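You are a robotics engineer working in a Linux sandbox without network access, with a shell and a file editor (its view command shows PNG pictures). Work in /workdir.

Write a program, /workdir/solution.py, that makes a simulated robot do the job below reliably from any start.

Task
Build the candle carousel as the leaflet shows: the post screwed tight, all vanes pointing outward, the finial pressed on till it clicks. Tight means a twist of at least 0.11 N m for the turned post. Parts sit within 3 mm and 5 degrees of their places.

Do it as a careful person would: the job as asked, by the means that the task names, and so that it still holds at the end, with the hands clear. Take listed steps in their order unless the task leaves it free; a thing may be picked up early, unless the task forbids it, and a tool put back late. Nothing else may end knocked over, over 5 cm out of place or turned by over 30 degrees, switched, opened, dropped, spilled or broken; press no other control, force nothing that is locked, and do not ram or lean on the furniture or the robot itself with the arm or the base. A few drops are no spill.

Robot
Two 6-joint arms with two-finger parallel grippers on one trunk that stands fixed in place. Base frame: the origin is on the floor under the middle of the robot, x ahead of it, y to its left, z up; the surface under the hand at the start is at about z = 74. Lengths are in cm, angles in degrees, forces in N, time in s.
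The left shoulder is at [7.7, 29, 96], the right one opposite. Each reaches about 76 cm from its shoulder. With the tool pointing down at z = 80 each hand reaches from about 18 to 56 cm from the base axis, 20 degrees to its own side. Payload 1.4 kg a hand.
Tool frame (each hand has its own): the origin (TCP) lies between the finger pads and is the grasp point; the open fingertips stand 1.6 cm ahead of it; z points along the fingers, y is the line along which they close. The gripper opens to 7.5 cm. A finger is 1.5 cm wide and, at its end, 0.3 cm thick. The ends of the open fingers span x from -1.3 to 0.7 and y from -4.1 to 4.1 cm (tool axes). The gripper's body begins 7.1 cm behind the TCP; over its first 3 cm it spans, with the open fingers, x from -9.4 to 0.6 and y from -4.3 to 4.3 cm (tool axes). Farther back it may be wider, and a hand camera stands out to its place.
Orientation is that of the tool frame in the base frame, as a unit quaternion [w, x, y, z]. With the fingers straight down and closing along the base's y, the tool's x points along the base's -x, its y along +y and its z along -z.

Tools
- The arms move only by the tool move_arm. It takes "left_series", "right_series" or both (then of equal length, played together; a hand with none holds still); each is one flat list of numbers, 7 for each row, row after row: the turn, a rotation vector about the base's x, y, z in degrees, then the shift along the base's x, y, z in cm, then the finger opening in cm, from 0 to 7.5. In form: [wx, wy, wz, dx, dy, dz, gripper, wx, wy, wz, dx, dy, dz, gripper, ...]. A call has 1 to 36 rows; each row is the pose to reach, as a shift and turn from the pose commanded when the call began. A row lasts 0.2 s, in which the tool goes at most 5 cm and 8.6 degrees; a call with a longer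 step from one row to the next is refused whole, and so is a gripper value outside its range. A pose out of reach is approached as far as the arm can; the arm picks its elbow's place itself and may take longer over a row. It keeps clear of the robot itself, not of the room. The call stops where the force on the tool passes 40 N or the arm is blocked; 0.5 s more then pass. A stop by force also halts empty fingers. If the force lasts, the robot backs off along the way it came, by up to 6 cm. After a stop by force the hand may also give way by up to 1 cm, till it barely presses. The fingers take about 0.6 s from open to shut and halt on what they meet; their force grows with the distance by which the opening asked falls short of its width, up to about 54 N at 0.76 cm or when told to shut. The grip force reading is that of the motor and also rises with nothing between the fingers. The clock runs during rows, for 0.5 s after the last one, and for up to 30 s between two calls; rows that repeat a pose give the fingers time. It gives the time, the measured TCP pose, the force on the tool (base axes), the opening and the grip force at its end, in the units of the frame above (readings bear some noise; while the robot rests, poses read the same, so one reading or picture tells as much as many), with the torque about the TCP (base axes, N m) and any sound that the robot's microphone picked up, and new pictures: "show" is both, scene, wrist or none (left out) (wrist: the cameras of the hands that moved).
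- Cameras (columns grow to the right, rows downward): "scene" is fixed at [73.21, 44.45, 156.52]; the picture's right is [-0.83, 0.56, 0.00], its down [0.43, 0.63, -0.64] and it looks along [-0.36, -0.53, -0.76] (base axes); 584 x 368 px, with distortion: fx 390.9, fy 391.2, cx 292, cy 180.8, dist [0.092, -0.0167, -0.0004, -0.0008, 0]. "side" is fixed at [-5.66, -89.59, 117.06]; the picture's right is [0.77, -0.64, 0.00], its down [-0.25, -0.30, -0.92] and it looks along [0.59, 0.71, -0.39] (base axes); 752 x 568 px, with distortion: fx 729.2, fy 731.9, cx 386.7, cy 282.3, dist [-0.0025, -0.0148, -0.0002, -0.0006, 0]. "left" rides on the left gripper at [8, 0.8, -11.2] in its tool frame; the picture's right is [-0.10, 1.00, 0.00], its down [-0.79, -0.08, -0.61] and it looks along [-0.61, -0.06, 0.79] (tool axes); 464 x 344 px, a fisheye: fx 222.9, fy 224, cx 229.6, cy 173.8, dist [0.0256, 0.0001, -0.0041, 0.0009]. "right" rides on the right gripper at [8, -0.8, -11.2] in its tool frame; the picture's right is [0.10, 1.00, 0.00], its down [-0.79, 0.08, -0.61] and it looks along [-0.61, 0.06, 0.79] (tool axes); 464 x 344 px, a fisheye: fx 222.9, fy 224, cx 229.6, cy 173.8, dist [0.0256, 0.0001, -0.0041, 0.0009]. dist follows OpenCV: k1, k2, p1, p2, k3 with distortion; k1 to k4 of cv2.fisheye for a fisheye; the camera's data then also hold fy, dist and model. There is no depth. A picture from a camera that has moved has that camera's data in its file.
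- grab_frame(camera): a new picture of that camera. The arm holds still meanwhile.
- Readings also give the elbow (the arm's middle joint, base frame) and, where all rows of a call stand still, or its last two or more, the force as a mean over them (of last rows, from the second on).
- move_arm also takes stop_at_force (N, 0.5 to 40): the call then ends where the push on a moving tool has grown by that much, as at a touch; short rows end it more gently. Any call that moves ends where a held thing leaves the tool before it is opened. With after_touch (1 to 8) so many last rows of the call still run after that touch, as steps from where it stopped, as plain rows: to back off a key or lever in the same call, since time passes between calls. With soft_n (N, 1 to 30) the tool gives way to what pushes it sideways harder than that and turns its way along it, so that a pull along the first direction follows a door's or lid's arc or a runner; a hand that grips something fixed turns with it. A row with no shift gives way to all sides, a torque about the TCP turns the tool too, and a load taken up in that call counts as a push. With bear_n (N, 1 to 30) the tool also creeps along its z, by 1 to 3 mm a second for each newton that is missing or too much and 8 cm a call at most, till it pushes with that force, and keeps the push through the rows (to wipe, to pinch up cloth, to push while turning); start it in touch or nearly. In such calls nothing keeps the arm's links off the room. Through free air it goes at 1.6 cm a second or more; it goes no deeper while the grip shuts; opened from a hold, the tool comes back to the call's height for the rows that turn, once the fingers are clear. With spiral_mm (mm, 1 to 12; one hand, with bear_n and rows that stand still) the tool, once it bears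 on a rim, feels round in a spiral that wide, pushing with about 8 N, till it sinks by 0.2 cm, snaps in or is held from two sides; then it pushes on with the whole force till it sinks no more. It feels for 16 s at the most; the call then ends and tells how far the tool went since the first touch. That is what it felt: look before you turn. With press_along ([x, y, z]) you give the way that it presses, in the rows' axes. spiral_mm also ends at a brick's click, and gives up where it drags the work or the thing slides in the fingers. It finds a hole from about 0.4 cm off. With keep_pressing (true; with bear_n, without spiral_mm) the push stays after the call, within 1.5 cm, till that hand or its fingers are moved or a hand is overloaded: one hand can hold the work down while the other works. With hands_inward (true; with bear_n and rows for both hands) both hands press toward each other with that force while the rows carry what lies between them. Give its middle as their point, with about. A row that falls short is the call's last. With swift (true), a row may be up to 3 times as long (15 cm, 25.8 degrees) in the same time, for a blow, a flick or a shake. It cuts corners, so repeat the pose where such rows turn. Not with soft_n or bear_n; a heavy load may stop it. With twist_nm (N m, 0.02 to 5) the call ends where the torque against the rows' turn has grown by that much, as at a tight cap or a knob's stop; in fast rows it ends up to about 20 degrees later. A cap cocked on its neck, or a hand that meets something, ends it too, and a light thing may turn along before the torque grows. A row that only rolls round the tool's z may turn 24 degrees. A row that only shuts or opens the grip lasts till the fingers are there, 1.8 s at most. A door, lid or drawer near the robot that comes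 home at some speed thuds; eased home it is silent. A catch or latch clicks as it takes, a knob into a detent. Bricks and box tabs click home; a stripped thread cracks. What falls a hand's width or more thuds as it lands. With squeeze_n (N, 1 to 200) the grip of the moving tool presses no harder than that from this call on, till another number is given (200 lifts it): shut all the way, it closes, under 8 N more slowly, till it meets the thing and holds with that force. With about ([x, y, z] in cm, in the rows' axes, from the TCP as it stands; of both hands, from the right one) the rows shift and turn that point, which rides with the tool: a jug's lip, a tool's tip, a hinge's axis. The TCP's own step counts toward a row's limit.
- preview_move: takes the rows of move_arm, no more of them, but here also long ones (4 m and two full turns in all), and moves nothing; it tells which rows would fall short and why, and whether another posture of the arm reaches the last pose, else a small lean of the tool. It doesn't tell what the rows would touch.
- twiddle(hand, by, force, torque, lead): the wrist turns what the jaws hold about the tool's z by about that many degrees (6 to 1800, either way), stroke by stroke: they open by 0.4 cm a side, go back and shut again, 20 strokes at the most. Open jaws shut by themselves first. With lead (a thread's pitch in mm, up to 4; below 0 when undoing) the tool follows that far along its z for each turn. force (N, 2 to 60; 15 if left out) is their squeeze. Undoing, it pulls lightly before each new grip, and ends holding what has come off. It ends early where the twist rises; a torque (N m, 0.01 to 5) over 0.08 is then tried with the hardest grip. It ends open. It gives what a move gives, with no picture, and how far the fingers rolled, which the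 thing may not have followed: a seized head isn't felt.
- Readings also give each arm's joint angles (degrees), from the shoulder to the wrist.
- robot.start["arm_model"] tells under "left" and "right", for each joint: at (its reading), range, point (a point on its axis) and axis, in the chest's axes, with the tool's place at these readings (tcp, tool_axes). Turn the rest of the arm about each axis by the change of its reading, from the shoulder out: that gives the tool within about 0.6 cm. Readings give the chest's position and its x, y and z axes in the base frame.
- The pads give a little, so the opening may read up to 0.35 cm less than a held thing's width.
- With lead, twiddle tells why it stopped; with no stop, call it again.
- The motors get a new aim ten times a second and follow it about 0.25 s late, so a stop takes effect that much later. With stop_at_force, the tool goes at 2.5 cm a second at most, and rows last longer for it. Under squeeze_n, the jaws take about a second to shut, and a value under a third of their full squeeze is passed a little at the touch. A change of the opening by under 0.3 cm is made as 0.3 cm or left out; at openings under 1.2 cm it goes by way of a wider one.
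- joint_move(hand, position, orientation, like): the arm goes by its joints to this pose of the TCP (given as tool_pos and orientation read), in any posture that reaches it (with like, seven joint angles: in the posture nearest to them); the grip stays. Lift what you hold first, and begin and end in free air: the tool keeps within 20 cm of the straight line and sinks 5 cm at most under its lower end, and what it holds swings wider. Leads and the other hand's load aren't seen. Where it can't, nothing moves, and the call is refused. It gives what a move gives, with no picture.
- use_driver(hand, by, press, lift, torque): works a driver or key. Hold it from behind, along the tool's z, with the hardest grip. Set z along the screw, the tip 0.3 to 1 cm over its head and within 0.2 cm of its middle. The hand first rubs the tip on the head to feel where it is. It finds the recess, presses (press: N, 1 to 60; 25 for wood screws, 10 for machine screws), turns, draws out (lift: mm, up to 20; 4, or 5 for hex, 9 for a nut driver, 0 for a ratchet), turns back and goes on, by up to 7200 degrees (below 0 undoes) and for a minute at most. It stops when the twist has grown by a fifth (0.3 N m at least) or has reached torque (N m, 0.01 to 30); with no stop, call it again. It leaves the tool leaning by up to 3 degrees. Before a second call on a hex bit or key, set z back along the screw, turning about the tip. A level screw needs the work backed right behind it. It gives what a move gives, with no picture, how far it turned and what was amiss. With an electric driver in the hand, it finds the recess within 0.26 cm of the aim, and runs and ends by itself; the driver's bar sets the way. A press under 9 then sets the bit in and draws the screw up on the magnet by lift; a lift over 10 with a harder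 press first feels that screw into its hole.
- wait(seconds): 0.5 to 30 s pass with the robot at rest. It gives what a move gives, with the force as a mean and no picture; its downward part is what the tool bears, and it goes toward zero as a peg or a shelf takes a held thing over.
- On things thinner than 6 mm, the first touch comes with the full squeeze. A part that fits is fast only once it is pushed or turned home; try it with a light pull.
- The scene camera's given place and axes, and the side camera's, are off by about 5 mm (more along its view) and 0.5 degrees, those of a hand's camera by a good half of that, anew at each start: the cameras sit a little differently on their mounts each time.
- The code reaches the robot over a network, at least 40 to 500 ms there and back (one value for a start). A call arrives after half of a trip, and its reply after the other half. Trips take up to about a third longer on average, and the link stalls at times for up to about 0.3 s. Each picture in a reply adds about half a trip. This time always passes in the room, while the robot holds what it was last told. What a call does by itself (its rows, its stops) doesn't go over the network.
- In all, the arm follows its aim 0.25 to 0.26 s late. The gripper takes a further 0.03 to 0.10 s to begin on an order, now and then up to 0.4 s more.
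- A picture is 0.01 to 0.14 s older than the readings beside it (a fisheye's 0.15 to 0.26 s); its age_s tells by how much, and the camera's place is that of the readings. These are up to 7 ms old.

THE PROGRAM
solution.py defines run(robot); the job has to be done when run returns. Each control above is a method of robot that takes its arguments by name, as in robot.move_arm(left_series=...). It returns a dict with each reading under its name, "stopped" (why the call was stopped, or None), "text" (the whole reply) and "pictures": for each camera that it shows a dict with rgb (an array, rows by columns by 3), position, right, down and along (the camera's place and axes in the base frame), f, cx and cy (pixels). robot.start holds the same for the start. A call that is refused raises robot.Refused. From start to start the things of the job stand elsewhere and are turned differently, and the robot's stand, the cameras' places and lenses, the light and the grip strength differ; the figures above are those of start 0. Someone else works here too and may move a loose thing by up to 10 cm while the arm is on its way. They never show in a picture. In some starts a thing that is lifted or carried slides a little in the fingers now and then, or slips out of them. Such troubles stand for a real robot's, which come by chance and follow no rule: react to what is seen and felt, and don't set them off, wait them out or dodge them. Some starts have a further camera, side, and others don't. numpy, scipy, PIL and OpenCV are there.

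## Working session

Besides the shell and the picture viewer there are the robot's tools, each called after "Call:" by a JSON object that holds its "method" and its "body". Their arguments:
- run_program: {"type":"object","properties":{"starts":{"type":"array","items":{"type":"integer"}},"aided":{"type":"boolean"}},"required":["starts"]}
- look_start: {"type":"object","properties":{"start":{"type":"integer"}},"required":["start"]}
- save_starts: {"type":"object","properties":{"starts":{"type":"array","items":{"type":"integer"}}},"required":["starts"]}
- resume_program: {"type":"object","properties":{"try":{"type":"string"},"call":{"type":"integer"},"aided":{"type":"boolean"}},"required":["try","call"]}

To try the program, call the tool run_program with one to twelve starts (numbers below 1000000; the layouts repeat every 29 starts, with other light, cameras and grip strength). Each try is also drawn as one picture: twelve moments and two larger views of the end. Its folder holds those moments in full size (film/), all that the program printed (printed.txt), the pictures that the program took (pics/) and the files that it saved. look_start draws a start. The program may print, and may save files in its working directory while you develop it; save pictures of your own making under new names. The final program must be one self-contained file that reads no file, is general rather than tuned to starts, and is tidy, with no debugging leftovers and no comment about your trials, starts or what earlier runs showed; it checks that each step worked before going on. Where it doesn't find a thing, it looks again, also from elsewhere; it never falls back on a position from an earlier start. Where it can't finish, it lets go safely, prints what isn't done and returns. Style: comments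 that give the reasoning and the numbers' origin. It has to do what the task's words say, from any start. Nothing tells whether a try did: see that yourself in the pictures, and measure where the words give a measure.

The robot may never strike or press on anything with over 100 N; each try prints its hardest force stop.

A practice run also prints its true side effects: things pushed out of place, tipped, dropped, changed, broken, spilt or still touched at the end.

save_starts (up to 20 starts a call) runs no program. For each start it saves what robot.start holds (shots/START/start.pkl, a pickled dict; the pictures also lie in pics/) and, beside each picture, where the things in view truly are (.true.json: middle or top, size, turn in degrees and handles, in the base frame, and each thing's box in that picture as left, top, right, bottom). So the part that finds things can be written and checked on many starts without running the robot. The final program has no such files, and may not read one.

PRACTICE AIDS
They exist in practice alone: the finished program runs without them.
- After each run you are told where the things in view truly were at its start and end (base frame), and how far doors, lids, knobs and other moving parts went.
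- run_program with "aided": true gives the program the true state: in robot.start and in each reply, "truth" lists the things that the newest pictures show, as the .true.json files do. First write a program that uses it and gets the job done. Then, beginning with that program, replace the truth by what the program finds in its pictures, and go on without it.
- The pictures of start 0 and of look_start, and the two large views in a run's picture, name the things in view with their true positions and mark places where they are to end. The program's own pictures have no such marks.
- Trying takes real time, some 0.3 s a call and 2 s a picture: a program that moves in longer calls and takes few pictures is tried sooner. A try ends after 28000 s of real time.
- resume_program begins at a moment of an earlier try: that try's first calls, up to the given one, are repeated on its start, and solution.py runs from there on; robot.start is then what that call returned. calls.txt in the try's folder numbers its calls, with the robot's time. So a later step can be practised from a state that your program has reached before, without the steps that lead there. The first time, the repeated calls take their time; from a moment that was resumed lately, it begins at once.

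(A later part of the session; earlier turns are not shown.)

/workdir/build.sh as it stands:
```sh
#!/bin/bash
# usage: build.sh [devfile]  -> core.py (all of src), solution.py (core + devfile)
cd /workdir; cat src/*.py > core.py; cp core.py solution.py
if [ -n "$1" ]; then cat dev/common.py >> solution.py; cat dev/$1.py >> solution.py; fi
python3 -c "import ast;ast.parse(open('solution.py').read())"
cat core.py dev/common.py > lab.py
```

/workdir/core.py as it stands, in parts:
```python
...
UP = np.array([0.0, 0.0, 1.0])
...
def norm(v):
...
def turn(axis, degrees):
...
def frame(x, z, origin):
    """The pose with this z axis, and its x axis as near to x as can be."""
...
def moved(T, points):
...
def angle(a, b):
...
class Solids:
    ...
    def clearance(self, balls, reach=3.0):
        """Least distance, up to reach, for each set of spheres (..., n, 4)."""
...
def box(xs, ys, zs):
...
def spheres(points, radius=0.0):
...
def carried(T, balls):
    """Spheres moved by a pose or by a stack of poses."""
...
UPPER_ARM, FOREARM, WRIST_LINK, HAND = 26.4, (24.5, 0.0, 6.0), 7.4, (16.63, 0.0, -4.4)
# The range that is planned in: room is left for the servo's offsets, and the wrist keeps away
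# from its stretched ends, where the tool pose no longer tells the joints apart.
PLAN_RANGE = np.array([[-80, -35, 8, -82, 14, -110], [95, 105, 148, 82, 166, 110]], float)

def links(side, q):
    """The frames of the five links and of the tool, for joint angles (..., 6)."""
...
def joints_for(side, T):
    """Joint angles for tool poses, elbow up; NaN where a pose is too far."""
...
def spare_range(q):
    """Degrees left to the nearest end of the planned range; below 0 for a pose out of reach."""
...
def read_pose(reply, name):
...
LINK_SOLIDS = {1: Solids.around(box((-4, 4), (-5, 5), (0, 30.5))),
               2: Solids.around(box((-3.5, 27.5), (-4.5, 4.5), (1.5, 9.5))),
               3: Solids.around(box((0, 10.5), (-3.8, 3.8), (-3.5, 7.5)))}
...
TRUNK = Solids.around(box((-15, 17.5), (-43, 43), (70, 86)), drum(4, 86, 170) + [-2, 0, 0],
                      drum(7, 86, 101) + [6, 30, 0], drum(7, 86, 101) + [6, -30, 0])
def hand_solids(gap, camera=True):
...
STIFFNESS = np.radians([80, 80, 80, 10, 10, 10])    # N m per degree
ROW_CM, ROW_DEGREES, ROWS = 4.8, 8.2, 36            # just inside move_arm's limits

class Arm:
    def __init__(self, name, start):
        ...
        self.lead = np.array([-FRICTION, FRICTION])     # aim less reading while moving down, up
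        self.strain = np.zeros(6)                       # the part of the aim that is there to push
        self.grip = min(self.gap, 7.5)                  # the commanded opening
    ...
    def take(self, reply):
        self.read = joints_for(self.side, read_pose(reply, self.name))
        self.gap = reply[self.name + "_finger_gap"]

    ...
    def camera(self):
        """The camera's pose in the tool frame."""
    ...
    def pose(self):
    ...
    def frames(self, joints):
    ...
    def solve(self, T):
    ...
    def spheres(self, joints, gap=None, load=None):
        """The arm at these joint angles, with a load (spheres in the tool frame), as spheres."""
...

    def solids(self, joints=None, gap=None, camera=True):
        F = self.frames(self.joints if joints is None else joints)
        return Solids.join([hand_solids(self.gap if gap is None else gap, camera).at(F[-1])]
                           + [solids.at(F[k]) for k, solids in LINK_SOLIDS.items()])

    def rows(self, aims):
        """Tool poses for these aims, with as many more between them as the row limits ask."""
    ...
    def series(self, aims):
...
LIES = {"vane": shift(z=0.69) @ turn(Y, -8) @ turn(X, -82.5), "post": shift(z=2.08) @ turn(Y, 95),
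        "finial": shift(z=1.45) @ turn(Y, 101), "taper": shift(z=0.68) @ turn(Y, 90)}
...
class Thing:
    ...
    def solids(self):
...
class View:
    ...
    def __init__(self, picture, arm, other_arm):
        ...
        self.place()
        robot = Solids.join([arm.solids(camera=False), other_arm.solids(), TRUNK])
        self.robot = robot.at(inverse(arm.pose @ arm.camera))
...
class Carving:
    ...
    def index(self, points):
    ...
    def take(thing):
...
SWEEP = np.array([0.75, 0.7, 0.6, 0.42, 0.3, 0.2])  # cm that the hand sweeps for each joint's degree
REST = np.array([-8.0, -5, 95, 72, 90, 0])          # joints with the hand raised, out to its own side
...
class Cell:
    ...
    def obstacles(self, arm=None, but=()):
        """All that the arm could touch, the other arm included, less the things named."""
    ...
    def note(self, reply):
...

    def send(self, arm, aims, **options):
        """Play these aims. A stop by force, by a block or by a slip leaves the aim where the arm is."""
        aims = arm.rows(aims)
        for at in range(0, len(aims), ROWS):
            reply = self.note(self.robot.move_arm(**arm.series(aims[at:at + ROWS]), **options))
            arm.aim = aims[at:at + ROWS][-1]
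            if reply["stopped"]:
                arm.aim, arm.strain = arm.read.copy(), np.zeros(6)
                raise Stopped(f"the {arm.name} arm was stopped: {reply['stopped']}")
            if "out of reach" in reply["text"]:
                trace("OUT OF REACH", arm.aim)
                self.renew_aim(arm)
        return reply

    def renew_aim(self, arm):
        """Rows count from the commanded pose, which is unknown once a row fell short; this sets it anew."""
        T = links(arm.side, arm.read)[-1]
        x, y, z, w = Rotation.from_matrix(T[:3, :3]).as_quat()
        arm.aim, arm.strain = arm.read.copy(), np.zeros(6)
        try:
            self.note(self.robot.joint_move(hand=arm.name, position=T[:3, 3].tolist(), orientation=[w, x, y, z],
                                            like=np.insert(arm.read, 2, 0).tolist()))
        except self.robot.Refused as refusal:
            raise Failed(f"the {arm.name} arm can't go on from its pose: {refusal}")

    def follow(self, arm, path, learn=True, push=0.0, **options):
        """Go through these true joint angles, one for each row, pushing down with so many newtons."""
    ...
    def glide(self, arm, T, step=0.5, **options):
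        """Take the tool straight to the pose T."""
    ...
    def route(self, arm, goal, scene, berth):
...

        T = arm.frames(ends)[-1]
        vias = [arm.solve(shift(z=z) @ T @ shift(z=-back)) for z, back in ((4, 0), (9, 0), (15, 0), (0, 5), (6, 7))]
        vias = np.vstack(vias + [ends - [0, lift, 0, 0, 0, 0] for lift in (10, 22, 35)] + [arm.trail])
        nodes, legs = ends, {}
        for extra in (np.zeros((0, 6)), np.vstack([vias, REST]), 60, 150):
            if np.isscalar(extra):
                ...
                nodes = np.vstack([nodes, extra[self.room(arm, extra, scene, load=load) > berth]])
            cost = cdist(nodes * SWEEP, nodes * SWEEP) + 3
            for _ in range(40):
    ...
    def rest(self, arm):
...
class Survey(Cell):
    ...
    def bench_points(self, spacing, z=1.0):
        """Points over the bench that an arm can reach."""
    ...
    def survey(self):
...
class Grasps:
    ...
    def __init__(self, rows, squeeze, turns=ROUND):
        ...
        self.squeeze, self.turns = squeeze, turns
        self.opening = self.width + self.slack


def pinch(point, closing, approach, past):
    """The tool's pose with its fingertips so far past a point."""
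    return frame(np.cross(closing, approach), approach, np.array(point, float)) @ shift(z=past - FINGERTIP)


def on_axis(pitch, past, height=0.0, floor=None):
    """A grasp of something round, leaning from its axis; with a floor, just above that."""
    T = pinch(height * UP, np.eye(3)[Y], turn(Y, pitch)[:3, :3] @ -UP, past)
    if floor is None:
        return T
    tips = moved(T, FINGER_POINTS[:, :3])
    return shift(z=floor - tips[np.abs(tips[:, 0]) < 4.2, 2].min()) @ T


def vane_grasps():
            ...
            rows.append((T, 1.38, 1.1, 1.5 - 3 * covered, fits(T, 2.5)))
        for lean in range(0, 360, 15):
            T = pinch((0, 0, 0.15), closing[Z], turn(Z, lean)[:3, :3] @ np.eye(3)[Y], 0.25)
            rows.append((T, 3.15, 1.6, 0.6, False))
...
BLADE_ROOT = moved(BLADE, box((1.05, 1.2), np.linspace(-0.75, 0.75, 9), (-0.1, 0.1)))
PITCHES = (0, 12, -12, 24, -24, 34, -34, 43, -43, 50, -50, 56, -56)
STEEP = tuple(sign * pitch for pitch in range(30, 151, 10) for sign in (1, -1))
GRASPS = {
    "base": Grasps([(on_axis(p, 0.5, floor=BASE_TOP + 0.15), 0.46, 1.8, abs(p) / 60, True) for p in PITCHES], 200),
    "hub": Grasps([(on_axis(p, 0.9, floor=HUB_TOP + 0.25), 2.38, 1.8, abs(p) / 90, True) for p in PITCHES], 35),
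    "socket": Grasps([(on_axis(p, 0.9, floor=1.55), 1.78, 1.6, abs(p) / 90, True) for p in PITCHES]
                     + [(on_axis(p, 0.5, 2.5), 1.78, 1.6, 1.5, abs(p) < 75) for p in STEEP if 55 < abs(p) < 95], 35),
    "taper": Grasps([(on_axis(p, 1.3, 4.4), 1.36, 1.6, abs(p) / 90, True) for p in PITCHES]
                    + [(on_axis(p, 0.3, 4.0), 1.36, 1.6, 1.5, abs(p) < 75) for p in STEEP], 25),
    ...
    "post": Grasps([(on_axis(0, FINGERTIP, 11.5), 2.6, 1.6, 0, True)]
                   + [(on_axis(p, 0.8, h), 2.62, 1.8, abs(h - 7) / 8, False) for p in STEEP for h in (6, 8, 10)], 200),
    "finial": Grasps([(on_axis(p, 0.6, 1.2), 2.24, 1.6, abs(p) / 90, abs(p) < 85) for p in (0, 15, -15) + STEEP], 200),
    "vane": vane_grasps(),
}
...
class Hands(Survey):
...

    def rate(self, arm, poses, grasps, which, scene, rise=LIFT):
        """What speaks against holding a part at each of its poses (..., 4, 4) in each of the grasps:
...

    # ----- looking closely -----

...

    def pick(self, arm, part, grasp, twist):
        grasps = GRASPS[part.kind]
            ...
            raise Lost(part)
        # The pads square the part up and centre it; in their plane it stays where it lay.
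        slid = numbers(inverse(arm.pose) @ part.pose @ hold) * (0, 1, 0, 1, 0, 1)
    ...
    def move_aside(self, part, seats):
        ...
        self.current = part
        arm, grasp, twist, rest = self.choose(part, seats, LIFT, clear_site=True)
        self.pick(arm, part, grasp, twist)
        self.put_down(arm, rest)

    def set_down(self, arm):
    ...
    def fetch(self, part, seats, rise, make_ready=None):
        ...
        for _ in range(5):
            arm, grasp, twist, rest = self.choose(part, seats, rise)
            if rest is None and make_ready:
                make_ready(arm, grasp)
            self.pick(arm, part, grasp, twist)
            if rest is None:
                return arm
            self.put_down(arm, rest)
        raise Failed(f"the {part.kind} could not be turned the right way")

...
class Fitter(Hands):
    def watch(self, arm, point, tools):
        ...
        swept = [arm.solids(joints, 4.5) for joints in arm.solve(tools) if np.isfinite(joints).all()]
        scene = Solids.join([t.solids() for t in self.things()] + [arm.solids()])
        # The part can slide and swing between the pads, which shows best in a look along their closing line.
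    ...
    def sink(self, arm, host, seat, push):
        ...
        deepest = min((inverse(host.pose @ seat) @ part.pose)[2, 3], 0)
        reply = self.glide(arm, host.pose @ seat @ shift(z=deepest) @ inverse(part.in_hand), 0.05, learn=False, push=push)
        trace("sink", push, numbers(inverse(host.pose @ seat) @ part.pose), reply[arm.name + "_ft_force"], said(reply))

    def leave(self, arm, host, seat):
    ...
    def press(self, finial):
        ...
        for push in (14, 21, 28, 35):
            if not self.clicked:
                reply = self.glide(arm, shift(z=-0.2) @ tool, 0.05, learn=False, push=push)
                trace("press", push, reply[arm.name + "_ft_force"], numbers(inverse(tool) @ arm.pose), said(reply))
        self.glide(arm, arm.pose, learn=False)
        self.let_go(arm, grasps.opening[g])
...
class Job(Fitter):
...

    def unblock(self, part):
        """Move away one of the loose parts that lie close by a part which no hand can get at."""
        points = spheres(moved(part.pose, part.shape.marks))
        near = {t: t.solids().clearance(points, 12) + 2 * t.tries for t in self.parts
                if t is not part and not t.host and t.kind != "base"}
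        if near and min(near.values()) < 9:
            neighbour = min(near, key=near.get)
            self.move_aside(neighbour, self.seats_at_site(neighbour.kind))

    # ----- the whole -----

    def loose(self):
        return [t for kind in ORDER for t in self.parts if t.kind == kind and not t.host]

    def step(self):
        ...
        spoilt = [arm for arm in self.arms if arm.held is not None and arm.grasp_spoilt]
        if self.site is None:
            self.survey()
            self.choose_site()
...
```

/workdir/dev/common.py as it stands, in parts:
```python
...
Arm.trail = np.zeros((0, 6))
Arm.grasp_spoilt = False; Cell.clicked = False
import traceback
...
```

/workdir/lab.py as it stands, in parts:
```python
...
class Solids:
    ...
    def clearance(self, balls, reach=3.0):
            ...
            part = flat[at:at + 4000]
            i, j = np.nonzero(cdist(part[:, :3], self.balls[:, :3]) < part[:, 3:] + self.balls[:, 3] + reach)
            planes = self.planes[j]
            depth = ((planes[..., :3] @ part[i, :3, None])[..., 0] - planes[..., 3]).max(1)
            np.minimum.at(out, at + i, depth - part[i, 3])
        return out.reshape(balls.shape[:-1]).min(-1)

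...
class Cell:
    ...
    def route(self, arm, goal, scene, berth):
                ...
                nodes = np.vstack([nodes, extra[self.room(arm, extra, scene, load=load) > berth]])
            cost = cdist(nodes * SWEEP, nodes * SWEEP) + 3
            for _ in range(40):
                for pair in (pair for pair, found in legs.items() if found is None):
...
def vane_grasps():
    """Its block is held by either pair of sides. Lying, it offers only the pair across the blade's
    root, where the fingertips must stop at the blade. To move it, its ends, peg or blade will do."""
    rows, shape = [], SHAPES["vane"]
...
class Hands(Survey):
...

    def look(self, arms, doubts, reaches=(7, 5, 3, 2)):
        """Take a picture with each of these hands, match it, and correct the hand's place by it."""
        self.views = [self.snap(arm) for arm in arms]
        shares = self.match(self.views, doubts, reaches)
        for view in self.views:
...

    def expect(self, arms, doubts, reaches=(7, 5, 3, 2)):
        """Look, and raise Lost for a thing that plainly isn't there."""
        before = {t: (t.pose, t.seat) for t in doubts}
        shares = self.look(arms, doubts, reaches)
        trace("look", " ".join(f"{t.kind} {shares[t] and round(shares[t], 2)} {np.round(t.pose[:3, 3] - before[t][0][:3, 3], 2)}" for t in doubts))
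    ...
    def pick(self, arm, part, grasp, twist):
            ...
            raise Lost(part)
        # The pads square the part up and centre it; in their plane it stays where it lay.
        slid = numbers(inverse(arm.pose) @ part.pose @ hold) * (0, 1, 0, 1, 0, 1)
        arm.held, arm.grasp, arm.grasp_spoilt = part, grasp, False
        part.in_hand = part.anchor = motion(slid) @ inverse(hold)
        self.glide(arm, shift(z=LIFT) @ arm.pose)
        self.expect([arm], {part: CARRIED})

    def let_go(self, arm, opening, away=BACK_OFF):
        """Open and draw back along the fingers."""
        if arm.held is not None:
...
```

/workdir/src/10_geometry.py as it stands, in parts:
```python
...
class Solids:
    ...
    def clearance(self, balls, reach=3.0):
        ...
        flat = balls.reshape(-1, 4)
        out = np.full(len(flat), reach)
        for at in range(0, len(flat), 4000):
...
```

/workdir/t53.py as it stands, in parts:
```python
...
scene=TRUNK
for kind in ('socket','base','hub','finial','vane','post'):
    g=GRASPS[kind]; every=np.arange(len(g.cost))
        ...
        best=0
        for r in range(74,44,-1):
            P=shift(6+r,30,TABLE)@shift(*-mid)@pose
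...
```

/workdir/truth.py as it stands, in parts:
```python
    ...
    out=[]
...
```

```bash
cd /workdir && cat > ed.py <<'EOF'
def sub(fn,a,b,n=1):
    fn='src/'+fn+'.py' if '/' not in fn and not fn.endswith('.py') else fn
    s=open(fn).read(); assert s.count(a)>=1,(fn,a); open(fn,'w').write(s.replace(a,b,n))
def cut(fn,a,b,new):
    """replace from the start of a up to (not including) b"""
    fn='src/'+fn+'.py' if '/' not in fn and not fn.endswith('.py') else fn
    s=open(fn).read(); i=s.index(a); j=len(s) if b is None else s.index(b,i); open(fn,'w').write(s[:i]+new+s[j:])
EOF
head -30 src/10_geometry.py; python - <<'EOF'
from ed import *
sub('10_geometry','out = np.full(len(flat), reach)','out = np.full(len(flat), float(reach))')
sub('20_kinematics','[[-80, -35, 8, -82','[[-80, -35, 20, -82')
sub('20_kinematics','''# The range that is planned in: room is left for the servo's offsets, and the wrist keeps away
# from its stretched ends, where the tool pose no longer tells the joints apart.''','''# The range that is planned in: room is left for the servo's offsets, and the elbow and wrist keep
# away from their stretched ends, where the tool pose no longer tells the joints apart.''')
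sub('30_arm','''        self.read = joints_for(self.side, read_pose(reply, self.name))
''','''        """The pose is read more finely than the joints are, but near full stretch it tells them badly."""
        fine, coarse = joints_for(self.side, read_pose(reply, self.name)), np.delete(reply[self.name + "_joint angles"], 2)
        self.read = fine if np.abs(fine - coarse).max() < 0.4 else coarse
''')
sub('30_arm','''        self.strain = np.zeros(6)                       # the part''','''        self.adrift = False                             # whether that is known only roughly
        self.strain = np.zeros(6)                       # the part''')
sub('30_arm','''    def solids(self, joints=None, gap=None, camera=True):
        F = self.frames(self.joints if joints is None else joints)
        return Solids.join([hand_solids(self.gap if gap is None else gap, camera).at(F[-1])]
                           + [solids.at(F[k]) for k, solids in LINK_SOLIDS.items()])
''','''    def solids(self, joints=None, gap=None, camera=True, margin=SHYNESS):
        F = self.frames(self.joints if joints is None else joints)
        return Solids.join([hand_solids(self.gap if gap is None else gap, camera).at(F[-1])]
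                           + [solids.grown(margin).at(F[k]) for k, solids in LINK_SOLIDS.items()])
''')
sub('30_arm','''ROW_CM, ROW_DEGREES''','''SHYNESS = 2.2                                       # cm that the robot itself keeps between its links
ROW_CM, ROW_DEGREES''')
sub('50_vision','Solids.join([arm.solids(camera=False), other_arm.solids(), TRUNK])','Solids.join([arm.solids(camera=False, margin=0), other_arm.solids(margin=0), TRUNK])')
sub('85_fit','+ [arm.solids()])','+ [arm.solids(margin=0)])')
cut('60_cell','    def send(self','    def follow(self','''    def send(self, arm, aims, **options):
        """Play these aims. A stop, or a row that falls short, leaves the aim about where the arm is."""
        aims = arm.rows(aims)
        for at in range(0, len(aims), ROWS):
            reply = self.note(self.robot.move_arm(**arm.series(aims[at:at + ROWS]), **options))
            arm.aim = aims[at:at + ROWS][-1]
            if reply["stopped"] or "out of reach" in reply["text"]:
                trace("STOP", arm.aim, arm.read, said(reply))
                arm.aim, arm.strain, arm.adrift = arm.read.copy(), np.zeros(6), True
                raise Stopped(f"the {arm.name} arm was stopped: {reply['stopped'] or 'out of reach'}")
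        return reply

    def renew_aim(self, arm):
        """Rows count from the commanded pose; a joint move in free air makes that known again."""
        with suppress(Failed):
            self.rest(arm)
        aim = np.clip(arm.read, *PLAN_RANGE)
        T = links(arm.side, aim)[-1]
        x, y, z, w = Rotation.from_matrix(T[:3, :3]).as_quat()
        self.note(self.robot.joint_move(hand=arm.name, position=T[:3, 3].tolist(), orientation=[w, x, y, z],
                                        like=np.insert(aim, 2, 0).tolist()))
        arm.aim, arm.adrift = aim, False

''')
sub('60_cell','''        T = arm.frames(ends)[-1]
        vias =''','''        def way_out(q):
            """Small steps from a tight place toward more room and height."""
            steps = [q]
            for _ in range(14):
                near = np.clip(self.random.normal(steps[-1], 0.45 / SWEEP, (70, 6)), *PLAN_RANGE)
                room = self.room(arm, near, scene, load=load)
                steps.append(near[np.argmax(room + 0.1 * arm.frames(near)[-1][:, 2, 3])])
                if room.max() > 2.5:
                    break
            return steps[1:]

        T = arm.frames(ends)[-1]
        vias =''')
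cut('60_cell','''        for extra in (np.zeros((0, 6)), np.vstack([vias, REST]), 60, 150):''','''            cost = cdist(''','''        for stage in range(4):      # straight, then by the likely places, then by more and more drawn ones
            if stage == 1:
                nodes = np.vstack([nodes, free(np.vstack([vias, REST]))])
            elif stage:
                outs = way_out(start) + way_out(goal)
                drawn = self.random.normal(self.random.choice(np.vstack([vias, ends, ends]), 70 * stage - 80), 12 * berth)
                nodes = np.vstack([nodes, outs, free(drawn)])
''')
sub('60_cell','''        def way_out(q):''','''        def free(q):
            q = np.clip(q[spare_range(q) > -15], *PLAN_RANGE)
            return q[self.room(arm, q, scene, load=load) > berth] if len(q) else q

        def way_out(q):''')
sub('90_job','''        if self.site is None:
            self.survey()''','''        adrift = [arm for arm in self.arms if arm.adrift]
        if adrift:
            self.renew_aim(adrift[0])
        elif self.site is None:
            self.survey()''')
sub('85_fit','''        reply = self.glide(arm, host.pose @ seat @ shift(z=deepest) @ inverse(part.in_hand), 0.05, learn=False, push=push)
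        trace("sink", push, numbers(inverse(host.pose @ seat) @ part.pose), reply[arm.name + "_ft_force"], said(reply))
''','''        with suppress(Stopped):     # the aim for a hard push may be out of reach; the look afterwards tells
            reply = self.glide(arm, host.pose @ seat @ shift(z=deepest) @ inverse(part.in_hand), 0.05, learn=False, push=push)
            trace("sink", push, numbers(inverse(host.pose @ seat) @ part.pose), reply[arm.name + "_ft_force"], said(reply))
''')
sub('87_turn','''            if not self.clicked:
                reply = self.glide(arm, shift(z=-0.2) @ tool, 0.05, learn=False, push=push)
                trace("press", push, reply[arm.name + "_ft_force"], numbers(inverse(tool) @ arm.pose), said(reply))
''','''            if not self.clicked and not arm.adrift:
                with suppress(Stopped):
                    reply = self.glide(arm, shift(z=-0.2) @ tool, 0.05, learn=False, push=push)
                    trace("press", push, reply[arm.name + "_ft_force"], numbers(inverse(tool) @ arm.pose), said(reply))
''')
sub('dev/common.py','Arm.grasp_spoilt = False;','Arm.grasp_spoilt = Arm.adrift = False;')
EOF
grep -n "def between" -A12 src/10_geometry.py; grep -n "def spread" -A10 src/10_geometry.py
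```

```text
from contextlib import suppress
from itertools import product

import cv2
import numpy as np
from scipy import ndimage
from scipy.sparse.csgraph import dijkstra
from scipy.spatial import ConvexHull
from scipy.spatial.distance import cdist
from scipy.spatial.transform import Rotation

TABLE = 74.0    # height of the bench, from the task; the calibration refers the arms to it
X, Y, Z = range(3)
UP = np.array([0.0, 0.0, 1.0])


class Failed(Exception):
    """A step did not work; the caller looks again and retries, or gives up."""


class Stopped(Failed):
    """The robot ended a move early."""


# ---------------------------------------------------------------------------------------------
# Poses: 4 x 4 matrices, in cm and degrees. Most helpers take whole stacks of them.
# ---------------------------------------------------------------------------------------------

def norm(v):
    return np.sqrt((v * v).sum(-1))
86:def between(A, B, count):
87-    """Poses on the straight way from A to B, without A."""
88-    return A @ motion(np.linspace(0, 1, count + 1)[1:, None] * numbers(inverse(A) @ B))
89-
90-
91-def angle(a, b):
92-    return np.degrees(np.arccos(np.clip((unit(a) * unit(b)).sum(-1), -1, 1)))
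93-
94-
95-def grid(*axes):
96-    """All combinations of the given values, one flat array for each."""
97-    return [a.ravel() for a in np.meshgrid(*axes, indexing="ij")]
98-
100:def spread(points, count):
101-    """So many of the points, each as far as can be from those before it."""
102-    chosen, far = [], norm(points - points.mean(0))
103-    for k in range(count):
104-        chosen.append(points[np.argmax(far)])
105-        far = np.minimum(far if k else np.inf, norm(points - chosen[-1]))
106-    return np.array(chosen)
107-
108-
109-# ---------------------------------------------------------------------------------------------
110-# Convex solids. They answer two questions: what would touch, and what hides what.
```

```bash
cd /workdir && python - <<'EOF'
from ed import *
sub('10_geometry','from scipy.spatial import ConvexHull','from scipy.spatial import ConvexHull, KDTree')
f='75_grasps'
sub(f,'''        for lean in range(0, 360, 15):
            T = pinch((0, 0, 0.15)''','''        for lean in range(60, 141, 10):
            tries = [pinch((0, 0, z), closing[X], turn(X, lean)[:3, :3] @ -UP, 0.3) for z in np.arange(-0.5, -2, -0.1)]
            T = next(T for T in tries if hand_solids(1.0).clearance(carried(inverse(T), spheres(BLOCK_FOOT))) > 0.12)
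            rows.append((T, 0.94, 1.5, 0.9, False))
        for lean in range(0, 360, 15):
            T = pinch((0, 0, 0.15)''')
sub(f,'''PITCHES = (0,''','''BLOCK_FOOT = box((-0.69, 0.69), np.linspace(-0.59, 0.59, 7), (0, 0.3))
PITCHES = (0,''')
sub(f,'''GRASPS = {
''','''FLAT = tuple(sign * pitch for pitch in (40, 46, 52, 128, 134, 140) for sign in (1, -1))     # to reach far
GRASPS = {
''')
sub(f,'''                     + [(on_axis(p, 0.5, 2.5), 1.78, 1.6, 1.5, abs(p) < 75) for p in STEEP if 55 < abs(p) < 95], 35),''',
'''                     + [(on_axis(p, 0.5, 2.5), 1.78, 1.6, 1.5, abs(p) < 75) for p in STEEP if 55 < abs(p) < 95]
                     + [(on_axis(p, 0.25, 2.85), 1.8, 1.6, 1.8, False) for p in (49, -49, 52, -52, 55, -55)], 35),''')
sub(f,'''for p in STEEP for h in (6, 8, 10)], 200),''','''for p in STEEP for h in (6, 8, 10)]
                   + [(on_axis(p, 0.6, 0.8), 4.18, 1.6, 1.6, False) for p in FLAT]
                   + [(on_axis(p, 0.3, 12.8), 2.1, 1.6, 1.6, False) for p in FLAT], 200),''')
sub(f,'''for p in (0, 15, -15) + STEEP], 200),''','''for p in (0, 15, -15) + STEEP]
                     + [(pinch((0, 0, 2), side * UP, np.eye(3)[X], 0.3), 3.95, 1.6, 2, False) for side in (1, -1)], 200),''')
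f='80_hands'
cut(f,'    def rate(self','    # ----- looking closely','''    def rate(self, arm, poses, grasps, which, scene, rise=LIFT, slew=0):
        """What speaks against holding a part at each of its poses (..., 4, 4) in each of the grasps:
        joints near their ends and little room. Infinite where the hand can't get there and away."""
        tools = slewed(poses[..., None, :, :] @ grasps.poses[which], slew)
        shape, tools = tools.shape[:-2], tools.reshape(-1, 4, 4)
        opening = np.broadcast_to(grasps.opening_for(which, slew), shape).ravel()
        cost, k = np.zeros(len(tools)), np.arange(len(tools))
        for up, back, least, weight in ((0, 0, 0.08, 0.1), (0, BACK_OFF, 0.4, 0.2), (rise, 0, 0.2, 0.2),
                                        (rise / 2, 0, 0.08, 0.05), (0, BACK_OFF / 2, 0.08, 0.05)):
            joints = arm.solve(shift(z=up) @ tools[k] @ shift(z=-back))
            spare = spare_range(joints)
            k, joints, spare = k[spare > 0], joints[spare > 0], spare[spare > 0]
            room = self.room(arm, joints, scene, opening[k]) if len(k) else spare
            cost[k] += 0.9 / (spare + 2) + weight / np.maximum(room, least)
            k = k[room > least]
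        # A hand that leans over to the other's side is in the way of that one's camera.
        out, across = np.full(len(tools), np.inf), -arm.side * (tools[:, 1, :3] @ [-4.4, 0, -12])
        out[k] = (cost + 0.04 * np.maximum(across + 3, 0))[k]
        return out.reshape(shape)

    def rests(self, part, scene):
        """Poses in which the part could be put down, each in all the turns that look the same."""
        ways = [] if part.kind == "vane" else [ROUND]
        if part.kind in LIES:
            flips = turn(Z, [0] if part.kind == "vane" else [0, 180])
            ways += [yaw @ LIES[part.kind] @ flips for yaw in turn(Z, np.arange(0, 360, 20) + self.random.uniform(0, 20))]
        points = self.bench_points(1.5, 0.0)
        local = moved(inverse(self.bench.pose), points)
        free = np.minimum(scene.clearance(spheres(points + UP)[:, None], 8), local[:, 0] + 1.5)
        free = np.minimum(free, norm(points - self.site) - (12 if part.kind != "base" else -np.inf))
        nearest, out = KDTree(points[:, :2]), []
        for way in ways:
            middle = moved(way[0], part.shape.middle[None])[0] * (1, 1, 0)
            off, k = nearest.query(points[:, None, :2] + (moved(way[0], part.shape.marks[:16]) - middle)[:, :2])
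            slack = (free[k] - off).min(1) - 1.2
            for arm in self.arms:       # with room round it, and about 39 cm out, where the hand is most nimble
                worth = np.minimum(slack, 3) - np.abs(norm(points[:, :2] - (6, 30 * arm.side)) - 39) / 4
                worth = np.where(slack > 0, worth + self.random.uniform(0, part.tries, len(points)), -np.inf)
                for _ in range(3 if len(ways) > 1 and len(way) < 3 else 5):
                    if worth.max() > -6:
                        spot = points[np.argmax(worth)]
                        out.append(shift(*(spot - middle)) @ way)
                        worth[norm(points - spot) < 8] = -np.inf
        return out

    def picks(self, part, slew=0, without=()):
        """What speaks against each arm's taking the part, in each of its turns, in each grasp."""
        grasps, scene = GRASPS[part.kind], self.obstacles(but=[part] * (not slew) + list(without))
        return grasps.cost + [self.rate(arm, part.pose @ grasps.turns, grasps, slice(None), scene, LIFT, slew)
                              for arm in self.arms]

    def choose(self, part, seats, rise, clear_site=False):
        """How to go on with a loose part: how to take it (see pick), and where to put it down first
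        (None if it can go straight to a seat)."""
        grasps, scene = GRASPS[part.kind], self.obstacles(but=[part])
        every, fitting = np.arange(len(grasps.cost)), np.flatnonzero(grasps.fits)
        if part.kind not in ("vane", "base", "hub") and part.tilt > 3:     # so that the pads can close level
            part.pose, part.anchor = frame(-UP, part.pose[:3, 2], part.pose[:3, 3]), None
        picks = self.picks(part)
        finish = np.full((2, len(every)), np.inf)
        at_seat = self.obstacles(but=[part] + self.wheel()) if part.kind == "vane" else scene
        finish[:, fitting] = [self.rate(arm, seats, grasps, fitting, at_seat, rise).min(0) for arm in self.arms]
        onward, spot = finish + (np.inf if clear_site else 0), np.full(finish.shape, -1)
        if (picks.min(1) + onward).min() > (HOP + 3 if part.kind != "base" else 99):
            rests = self.rests(part, scene)
            first = np.cumsum([0] + [len(r) for r in rests[:-1]])
            at = np.array([np.minimum.reduceat(self.rate(arm, np.concatenate(rests), grasps, every, scene), first)
                           for arm in self.arms])
            later = finish if np.isfinite(finish).any() else np.where(grasps.fits, 0, np.inf)[None]
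            for _ in range(3):      # the least still to come from each rest, over up to three more picks
                rest_cost = (at + grasps.cost + later[:, None]).min((0, 2)) + HOP
                via = at + rest_cost[:, None]
                later = np.minimum(later, via.min(1))
            spot = np.where(via.min(1) < onward, via.argmin(1), -1)
            onward = np.minimum(onward, via.min(1))
        # A far part that lies crosswise is taken askew, and turns as the pads close.
        for slews in ((0,), (15, -15), (30, -30), (45, -45))[:1 if part.tilt < 20 else 4]:
            total = np.array([self.picks(part, slew) if slew else picks for slew in slews]) + onward[:, None]
            total += self.random.uniform(0, 1.5 * part.tries, total.shape)      # after a failure, try another way
            if np.isfinite(total.min()):
                s, a, k, g = np.unravel_index(np.argmin(total), total.shape)
                return (self.arms[a], g, grasps.turns[k], slews[s]), None if spot[a, g] < 0 else rests[spot[a, g]]
        raise Blocked(part)

''')
cut(f,'    def pick(self','        # The pads square','''    def pick(self, part, arm, grasp, twist, slew):
        grasps = GRASPS[part.kind]
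        hold, opening = twist @ grasps.poses[grasp], grasps.opening_for(grasp, slew)
        trace("pick", part.kind, arm.name, grasp, slew, np.round(part.middle, 1), round(angle((part.pose @ hold)[:3, 2], -UP)))
        self.reach(arm, slewed(part.pose @ hold, slew) @ shift(z=-BACK_OFF), opening)
        self.expect([arm], {part: part.doubt / 2})
        self.glide(arm, slewed(part.pose @ hold, slew) @ shift(z=-1.2))
        self.expect([arm], {part: part.doubt / 4}, (4, 3, 2))
        self.close_on(arm, slewed(part.pose @ hold, slew), grasps.squeeze)
        if not -0.4 < arm.gap - grasps.width[grasp] < 0.25 or arm.gap < EMPTY:
            self.let_go(arm, opening)
            raise Lost(part)
        part.pose = slewed(part.pose @ hold, slew) @ inverse(hold)
''')
sub(f,'''        arm, grasp, twist, rest = self.choose(part, seats, LIFT, clear_site=True)
        self.pick(arm, part, grasp, twist)
        self.put_down(arm, rest)
''','''        take, rest = self.choose(part, seats, LIFT, clear_site=True)
        self.pick(part, *take)
        self.put_down(take[0], rest)
''')
sub(f,'''            arm, grasp, twist, rest = self.choose(part, seats, rise)
            if rest is None and make_ready:
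                make_ready(arm, grasp)
            self.pick(arm, part, grasp, twist)
            if rest is None:
                return arm
            self.put_down(arm, rest)
''','''            take, rest = self.choose(part, seats, rise)
            if rest is None and make_ready:
                make_ready(*take[:2])
            self.pick(part, *take)
            if rest is None:
                return take[0]
            self.put_down(take[0], rest)
''')
f='75_grasps'
sub(f,'''        self.opening = self.width + self.slack

''','''        self.opening = self.width + self.slack

    def opening_for(self, which, slew):
        """Askew, the part is wider, and the fingers' own width of some 2 cm adds to that."""
        slew = np.radians(abs(slew))
        return np.minimum(self.opening[which] / np.cos(slew) + 2 * np.tan(slew), 7.5)


def slewed(tools, degrees):
    """Tool poses turned about the upright line through the pads."""
    if not degrees:
        return tools
    pads = shift(*np.moveaxis((tools @ shift(z=1))[..., :3, 3], -1, 0))
    return pads @ turn(Z, degrees) @ inverse(pads) @ tools

''')
cut('90_job','    def unblock(self','    # ----- the whole','''    def unblock(self, part):
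        """If loose parts close by keep the hands from a part, move away the one that does so most."""
        points = spheres(moved(part.pose, part.shape.marks))
        near = sorted((t for t in self.loose() if t is not part and t.solids().clearance(points, 15) < 14),
                      key=lambda t: t.solids().clearance(points, 15) + 3 * t.tries)

        def ways(without):
            return sum(np.isfinite(self.picks(part, slew, without)).sum() for slew in (0, 30, -30)[:1 if part.tilt < 20 else 3])

        if near and ways(near) > ways([]):
            neighbour = max(near[:4], key=lambda t: ways([t]) / (1 + 9 * t.tries))
            self.move_aside(neighbour, self.seats_at_site(neighbour.kind))

''')
EOF
./build.sh full && sed -i 's/for r in range(74,44,-1)/for r in range(75,50,-1)/' t53.py && OMP_NUM_THREADS=1 python t53.py; OMP_NUM_THREADS=1 python t57.py 2>&1 | grep -v "^up\|^back\|^\[\[\|^ \[" | head -8
```

```text
Traceback (most recent call last):
  File "/workdir/t57.py", line 1, in <module>
    from lab import *
  File "/workdir/lab.py", line 1686, in <module>
    "vane": vane_grasps(),
            ~~~~~~~~~~~^^
  File "/workdir/lab.py", line 1654, in vane_grasps
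    T = next(T for T in tries if hand_solids(1.0).clearance(carried(inverse(T), spheres(BLOCK_FOOT))) > 0.12)Traceback (most recent call last):
  File "/workdir/t53.py", line 1, in <module>
    from lab import *
  File "/workdir/lab.py", line 1686, in <module>
    "vane": vane_grasps(),
            ~~~~~~~~~~~^^
  File "/workdir/lab.py", line 1654, in vane_grasps
    T = next(T for T in tries if hand_solids(1.0).clearance(carried(inverse(T), spheres(BLOCK_FOOT))) > 0.12)
StopIteration
```

```bash
cd /workdir && python - <<'EOF'
from ed import *
cut('75_grasps','        for lean in range(60, 141, 10):','        for lean in range(0, 360, 15):','''        for lean in range(80, 141, 10):
            tries = [pinch((0, 0, z), closing[X], turn(X, lean)[:3, :3] @ -UP, 0.3) for z in np.arange(-0.5, -1.3, -0.1)]
            rows += [(T, 0.94, 1.5, 0.9, False) for T in tries
                     if hand_solids(1.0).clearance(carried(inverse(T), spheres(BLOCK_FOOT))) > 0.1][:1]
''')
EOF
./build.sh full && OMP_NUM_THREADS=1 python t53.py;  OMP_NUM_THREADS=1 python -c "
from lab import *
g=GRASPS['vane']
for k in np.flatnonzero(g.width==.94): print(k,(g.poses[k]@shift(z=FINGERTIP))[:3,3],g.poses[k][:3,2])"; OMP_NUM_THREADS=1 python t57.py 2>&1 | grep -v "^up\|^back\|^\[\[\|^ \[" | head -8
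```

```text
socket [71]
base [71]
hub [71]
finial [70, 69, 67, 65, 60, 55, 52, 55, 59, 61, 64, 65, 65, 65, 64, 61, 59, 55, 52, 55, 60, 65, 67, 69]
vane [66, 62, 64, 66, 66, 65, 64, 61, 58, 57, 64, 68, 72, 74, 74, 73, 71, 69, 69, 70, 72, 72, 71, 69]
post [75, 75, 74, 71, 67, 61, 59, 61, 63, 67, 70, 73, 74, 73, 70, 67, 63, 61, 59, 61, 67, 71, 74, 75]
14 [ 0.    0.3  -0.95] [ 0.    0.98 -0.17]
15 [ 0.   0.3 -0.8] [ 0.  1. -0.]
16 [ 0.    0.3  -0.75] [0.   0.98 0.17]
17 [ 0.    0.28 -0.7 ] [0.   0.94 0.34]
18 [ 0.    0.26 -0.75] [0.   0.87 0.5 ]
19 [ 0.    0.23 -0.71] [0.   0.77 0.64]
20 [ 0.    0.19 -0.47] [0.   0.64 0.77]
74 [ 0.    0.28 -1.1 ] [0.   0.94 0.34]
75 [ 0.    0.26 -0.85] [0.   0.87 0.5 ]
76 [ 0.    0.23 -0.71] [0.   0.77 0.64]
77 [ 0.    0.19 -0.57] [0.   0.64 0.77]
031_start1/f482 site [35.21  2.92 74.  ] [27.33  4.86 80.33] [ 0.12  0.4  -0.91]
room [2.86 0.22]
1.3 None 7.3
0.43333333333333335 None 7.4
031_start8/f473 site [41.25  7.24 74.  ] [48.05  5.24 80.3 ] [ 0.16  0.37 -0.91]
room [2.84 0.23]
1.3 None 7.8
0.43333333333333335 None 8.4
```

```bash
cd /workdir && python - <<'EOF'
from ed import *
cut('75_grasps','        for lean in range(80, 141, 10):','        for lean in range(0, 360, 15):','''        for lean in range(90, 141, 10):     # by the peg, with the fingers' corners just clear of the bench
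            T = pinch((0, 0, -0.5), closing[X], turn(X, lean)[:3, :3] @ -UP, 0)
            T = shift(y=0.15 - moved(T, FINGER_POINTS[:, :3])[:, 1].max()) @ T
            rows += [(T, 0.94, 1.2, 0.9, False) for T in shift(z=np.arange(0, -1, -0.1)) @ T
                     if hand_solids(1.0).clearance(carried(inverse(T), spheres(BLOCK_FOOT))) > 0.1][:1]
''')
sub('75_grasps','''for p in (0, 15, -15) + STEEP]
                     + [(pinch((0, 0, 2), side * UP, np.eye(3)[X], 0.3), 3.95, 1.6, 2, False) for side in (1, -1)], 200),''','''for p in (0, 15, -15) + STEEP], 200),''')
f='80_hands'
sub(f,'''        # A far part that lies crosswise is taken askew, and turns as the pads close.
        for slews in ((0,), (15, -15), (30, -30), (45, -45))[:1 if part.tilt < 20 else 4]:
''','''        # A far part that lies crosswise is taken askew, which only does for moving it.
        for slews in ((0,), (15, -15), (30, -30), (45, -45))[:1 if part.tilt < 20 or part.kind == "base" else 4]:
            if slews[0]:
                onward, spot = via.min(1), via.argmin(1)
''')
sub(f,'''    def look(self, arms, doubts, reaches=(7, 5, 3, 2)):''','''    def look(self, arms, doubts, reaches=(7, 5, 3, 2), guesses=()):''')
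sub(f,'''shares = self.match(self.views, doubts, reaches)''','''shares = self.match(self.views, doubts, reaches, guesses)''')
sub(f,'''    def expect(self, arms, doubts, reaches=(7, 5, 3, 2)):''','''    def expect(self, arms, doubts, reaches=(7, 5, 3, 2), guesses=()):''')
sub(f,'''shares = self.look(arms, doubts, reaches)''','''shares = self.look(arms, doubts, reaches, guesses)''')
cut(f,'        part.pose = slewed(part.pose @ hold, slew) @ inverse(hold)\n','    def let_go','''        # The pads square the part up and centre it; in their plane it stays where it lay.
        slid = numbers(inverse(arm.pose) @ slewed(part.pose @ hold, slew)) * (0, 1, 0, 1, 0, 1)
        arm.held, arm.grasp, arm.grasp_spoilt = part, grasp, False
        part.in_hand = part.anchor = motion(slid) @ inverse(hold)
        askew = [inverse(slewed(arm.pose, left)) @ arm.pose @ part.in_hand for left in np.linspace(0, slew, 1 + abs(slew) // 8)[1:]]
        self.glide(arm, shift(z=LIFT) @ arm.pose)
        self.expect([arm], {part: CARRIED}, guesses=[[(part, "in_hand", T), (part, "anchor", T)] for T in askew])

''')
EOF
./build.sh full && sed -i "s/for kind in ('socket','base','hub','finial','vane','post')/for kind in sys.argv[1:]/" t53.py && OMP_NUM_THREADS=1 python t53.py vane; cat > t60.py <<'EOF'
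from lab import *
c=undump('runs/031_start8/f473.pkl'); arm=[a for a in c.arms if a.held][0]; part=arm.held; rise=ENTRY[part.kind]+HOVER
pl=c.places(part.kind); poses=np.array([h.pose@s for h,s in pl]); k=c.best_of(arm,poses,rise)
T=poses[k]@shift(z=rise)@inverse(part.in_hand); q=arm.solve(T); scene=c.obstacles(arm); load=c.load(arm)
b=arm.spheres(q,None,load); post=c.the('post')
for dz in (0,.5,1,1.5,2):
    b=arm.spheres(arm.solve(shift(z=dz)@T),None,load); d=scene.clearance(b[:,None]); j=np.argmin(d); print(dz,d[j],moved(inverse(shift(z=dz)@T),b[j:j+1,:3]),b[j,3],'pin',moved(inverse(shift(z=dz)@T)@post.pose,np.array([[0,0,POST_TIP]])))
s=q
for _ in range(14):
    near=np.clip(c.random.normal(s,0.45/SWEEP,(70,6)),*PLAN_RANGE); room=c.room(arm,near,scene,load=load); j=np.argmax(room+.1*arm.frames(near)[-1][:,2,3])
    mid=c.room(arm,np.linspace(s,near[j],5),scene,load=load); print(mid,np.abs(near[j]-s)@SWEEP); s=near[j]
    if room.max()>2.5: break
EOF
OMP_NUM_THREADS=1 python t60.py
```

```text
vane [66, 62, 64, 66, 66, 65, 64, 61, 58, 57, 64, 68, 72, 74, 74, 73, 71, 69, 69, 71, 72, 72, 71, 69]
0 0.23094261036383434 [[-0.5 -3.9 -9.2]] 2.1 pin [[  5.1   -6.84 -11.33]]
0.5 -0.02164294762034169 [[-0.5 -3.9 -7.2]] 2.1 pin [[  4.9   -6.86 -10.87]]
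1 -0.5216420976568004 [[-0.5 -3.9 -7.2]] 2.1 pin [[  4.7   -6.88 -10.42]]
1.5 -0.44048234525921837 [[-0.5 -3.9 -7.2]] 2.1 pin [[ 4.5  -6.89 -9.96]]
2 -0.07569518766438543 [[-0.5 -3.9 -7.2]] 2.1 pin [[ 4.29 -6.91 -9.5 ]]
[0.23 0.31 0.4  0.49 1.04] 2.26457683217141
[1.04 1.31 1.58 1.85 2.13] 1.6487073465083937
[2.13 2.36 2.6  2.81 2.9 ] 2.67771053529486
```

```bash
cd /workdir && python - <<'EOF'
from ed import *
cut('75_grasps','        for lean in range(90, 141, 10):','        for lean in range(0, 360, 15):','')
cut('75_grasps','BLOCK_FOOT = ','PITCHES = (0,','')
sub('75_grasps','To move it, its ends, peg or blade will do.','To move it, its ends or its blade will do.')
sub('10_geometry','''            i, j = np.nonzero(cdist(part[:, :3], self.balls[:, :3]) < part[:, 3:] + self.balls[:, 3] + reach)
            planes = self.planes[j]
            depth = ((planes[..., :3] @ part[i, :3, None])[..., 0] - planes[..., 3]).max(1)
            np.minimum.at(out, at + i, depth - part[i, 3])
''','''            to_ball = cdist(part[:, :3], self.balls[:, :3]) - self.balls[:, 3]
            i, j = np.nonzero(to_ball < part[:, 3:] + reach)
            planes = self.planes[j]
            to_faces = ((planes[..., :3] @ part[i, :3, None])[..., 0] - planes[..., 3]).max(1)
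            np.minimum.at(out, at + i, np.maximum(to_faces, to_ball[i, j]) - part[i, 3])
''')
sub('60_cell','''            cost = cdist(nodes * SWEEP, nodes * SWEEP) + 3
''','''            tight = 1 / (np.maximum(self.room(arm, nodes, scene, load=load), 0) + 0.3)  # long legs from there seldom work
            cost = cdist(nodes * SWEEP, nodes * SWEEP) * (0.3 + np.maximum.outer(tight, tight)) + 2
''')
EOF
./build.sh full; OMP_NUM_THREADS=1 python t57.py 2>&1 | grep -v "^up\|^back\|^\[\[\|^ \[" | head -8
cat > t61.py <<'EOF'
from t10 import *
import lab; lab.trace.__class__.__call__=lambda *a:None
# dry run of the plans: choose() for every part, teleporting
for s in map(int,sys.argv[1:]):
    fn=f'v/det{s}.pkl'
    c=undump(fn if os.path.exists(fn) and os.path.getmtime(fn)>time.time()-86400 and s in (13,16,2,11,15,6,10,7) else sorted(glob.glob(f'runs/*_start{s}/survey.pkl'))[-1]); c.__class__=Job; t0=time.time()
    for a in c.arms: a.fix=np.eye(4); a.lead=np.array([-FRICTION,FRICTION])
    for t in c.parts: t.tries=0
    c.choose_site(); out=[]
    def plan(part,seats,rise,clear=False):
        txt=part.kind[:3]
        for _ in range(5):
            try: (arm,g,tw,slew),rest=c.choose(part,seats,rise,clear)
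            except Blocked: return txt+f' BLOCKED{np.round(part.middle[:2])}'
            txt+=arm.name[0].upper()+(f'({slew})' if slew else '')
            if rest is None: return txt
            part.pose=rest[0]; part.anchor=None
            if clear: return txt+'~'
        return txt+' LOOP'
    for t in c.parts:
        if t.kind!='base' and norm((moved(t.pose,t.shape.marks)-c.site)[:,:2]).min()<12: out.append(plan(t,c.seats_at_site(t.kind),LIFT,True))
    b=c.the('base'); out.append(plan(b,c.seats_at_site('base'),LIFT)); b.pose=shift(*c.site)@turn(Z,c.random.uniform(0,90))
    for kind in ORDER:
        for t in sorted([t for t in c.parts if t.kind==kind],key=lambda t:-t.middle[2]):
            pl=c.places(kind) if kind=='post' or c.the('post').host else []
            if not pl: continue
            poses=np.array([h.pose@x for h,x in pl]) if kind!='vane' else c.the('hub').pose@ROUND@HUB_HOLES[0]
            out.append(plan(t,poses,ENTRY[kind]+HOVER)); t.host,t.seat=pl[0]; t.anchor=None; carry_along(c.parts)
    print(s,np.round(c.site[:2]),round(time.time()-t0),' '.join(out),flush=True)
EOF
(OMP_NUM_THREADS=1 python t61.py 13 16 2 3 4 5 9 > v/o1.txt 2>&1 &  OMP_NUM_THREADS=1 python t61.py 15 6 10 7 8 1 0 > v/o2.txt 2>&1; wait); cat v/o1.txt v/o2.txt
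```

```text
031_start1/f482 site [35.21  2.92 74.  ] [27.33  4.86 80.33] [ 0.12  0.4  -0.91]
room [2.86 1.27]
1.3 42 4.0
0.43333333333333335 48 1.7
031_start8/f473 site [41.25  7.24 74.  ] [48.11  5.55 80.3 ] [-0.16 -0.37 -0.92]
room [2.84 1.3 ]
1.3 27 0.5
0.43333333333333335 27 0.4
13 [36.  2.] 27 finL~ socL~ basL posLL socL socL socL socL tapL tapL tapL tapL hubR vanR vanRR vanRR vanRR vanRR finL
16 [41. -7.] 26 vanR~ vanR~ basR posRRR socL socR socR socL tapL tapL tapL tapL hubR vanRR vanR vanR vanRR vanR vanRR finR
2 [36. -2.] 25 vanR~ socL~ basR posRR socL socL socL socL tapL tapL tapL tapL hubR vanRR vanR vanR vanRR vanRR finR
Traceback (most recent call last):
  File "/workdir/t61.py", line 22, in <module>
    b=c.the('base'); out.append(plan(b,c.seats_at_site('base'),LIFT)); b.pose=shift(*c.site)@turn(Z,c.random.uniform(0,90))
  File "/workdir/lab.py", line 1170, in the
    return next(t for t in self.parts if t.kind == kind)
StopIteration
15 [40. -6.] 30 vanR~ basL posLLR socR socR socR socL tapL tapL tapL tapL hubR vanR vanRR vanRR vanR vanRR van BLOCKED[ 54. -27.] fin BLOCKED[ 51. -17.]
6 [41. -7.] 29 vanR~ basR posLLR socL socL socR socLR tapL tapL tapR tapR hubR vanR(15)R vanRR vanR vanR vanRR van BLOCKED[ 36. -22.] finRR
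10 [ 43. -10.] 28 vanR~ basR posLLR socL socL socLR socLR tapL tapL tapL tapL hubR vanR vanRR vanR vanRR vanRR vanRL finR
7 [38. -6.] 34 vanR~ vanR~ socL~ basR posLRR socL socR socL socL tapL tapL tapL tapL hubR vanRR vanR vanR vanR vanRR vanRR finRR
Traceback (most recent call last):
  File "/workdir/t61.py", line 22, in <module>
    b=c.the('base'); out.append(plan(b,c.seats_at_site('base'),LIFT)); b.pose=shift(*c.site)@turn(Z,c.random.uniform(0,90))
  File "/workdir/lab.py", line 1170, in the
    return next(t for t in self.parts if t.kind == kind)
StopIteration
```

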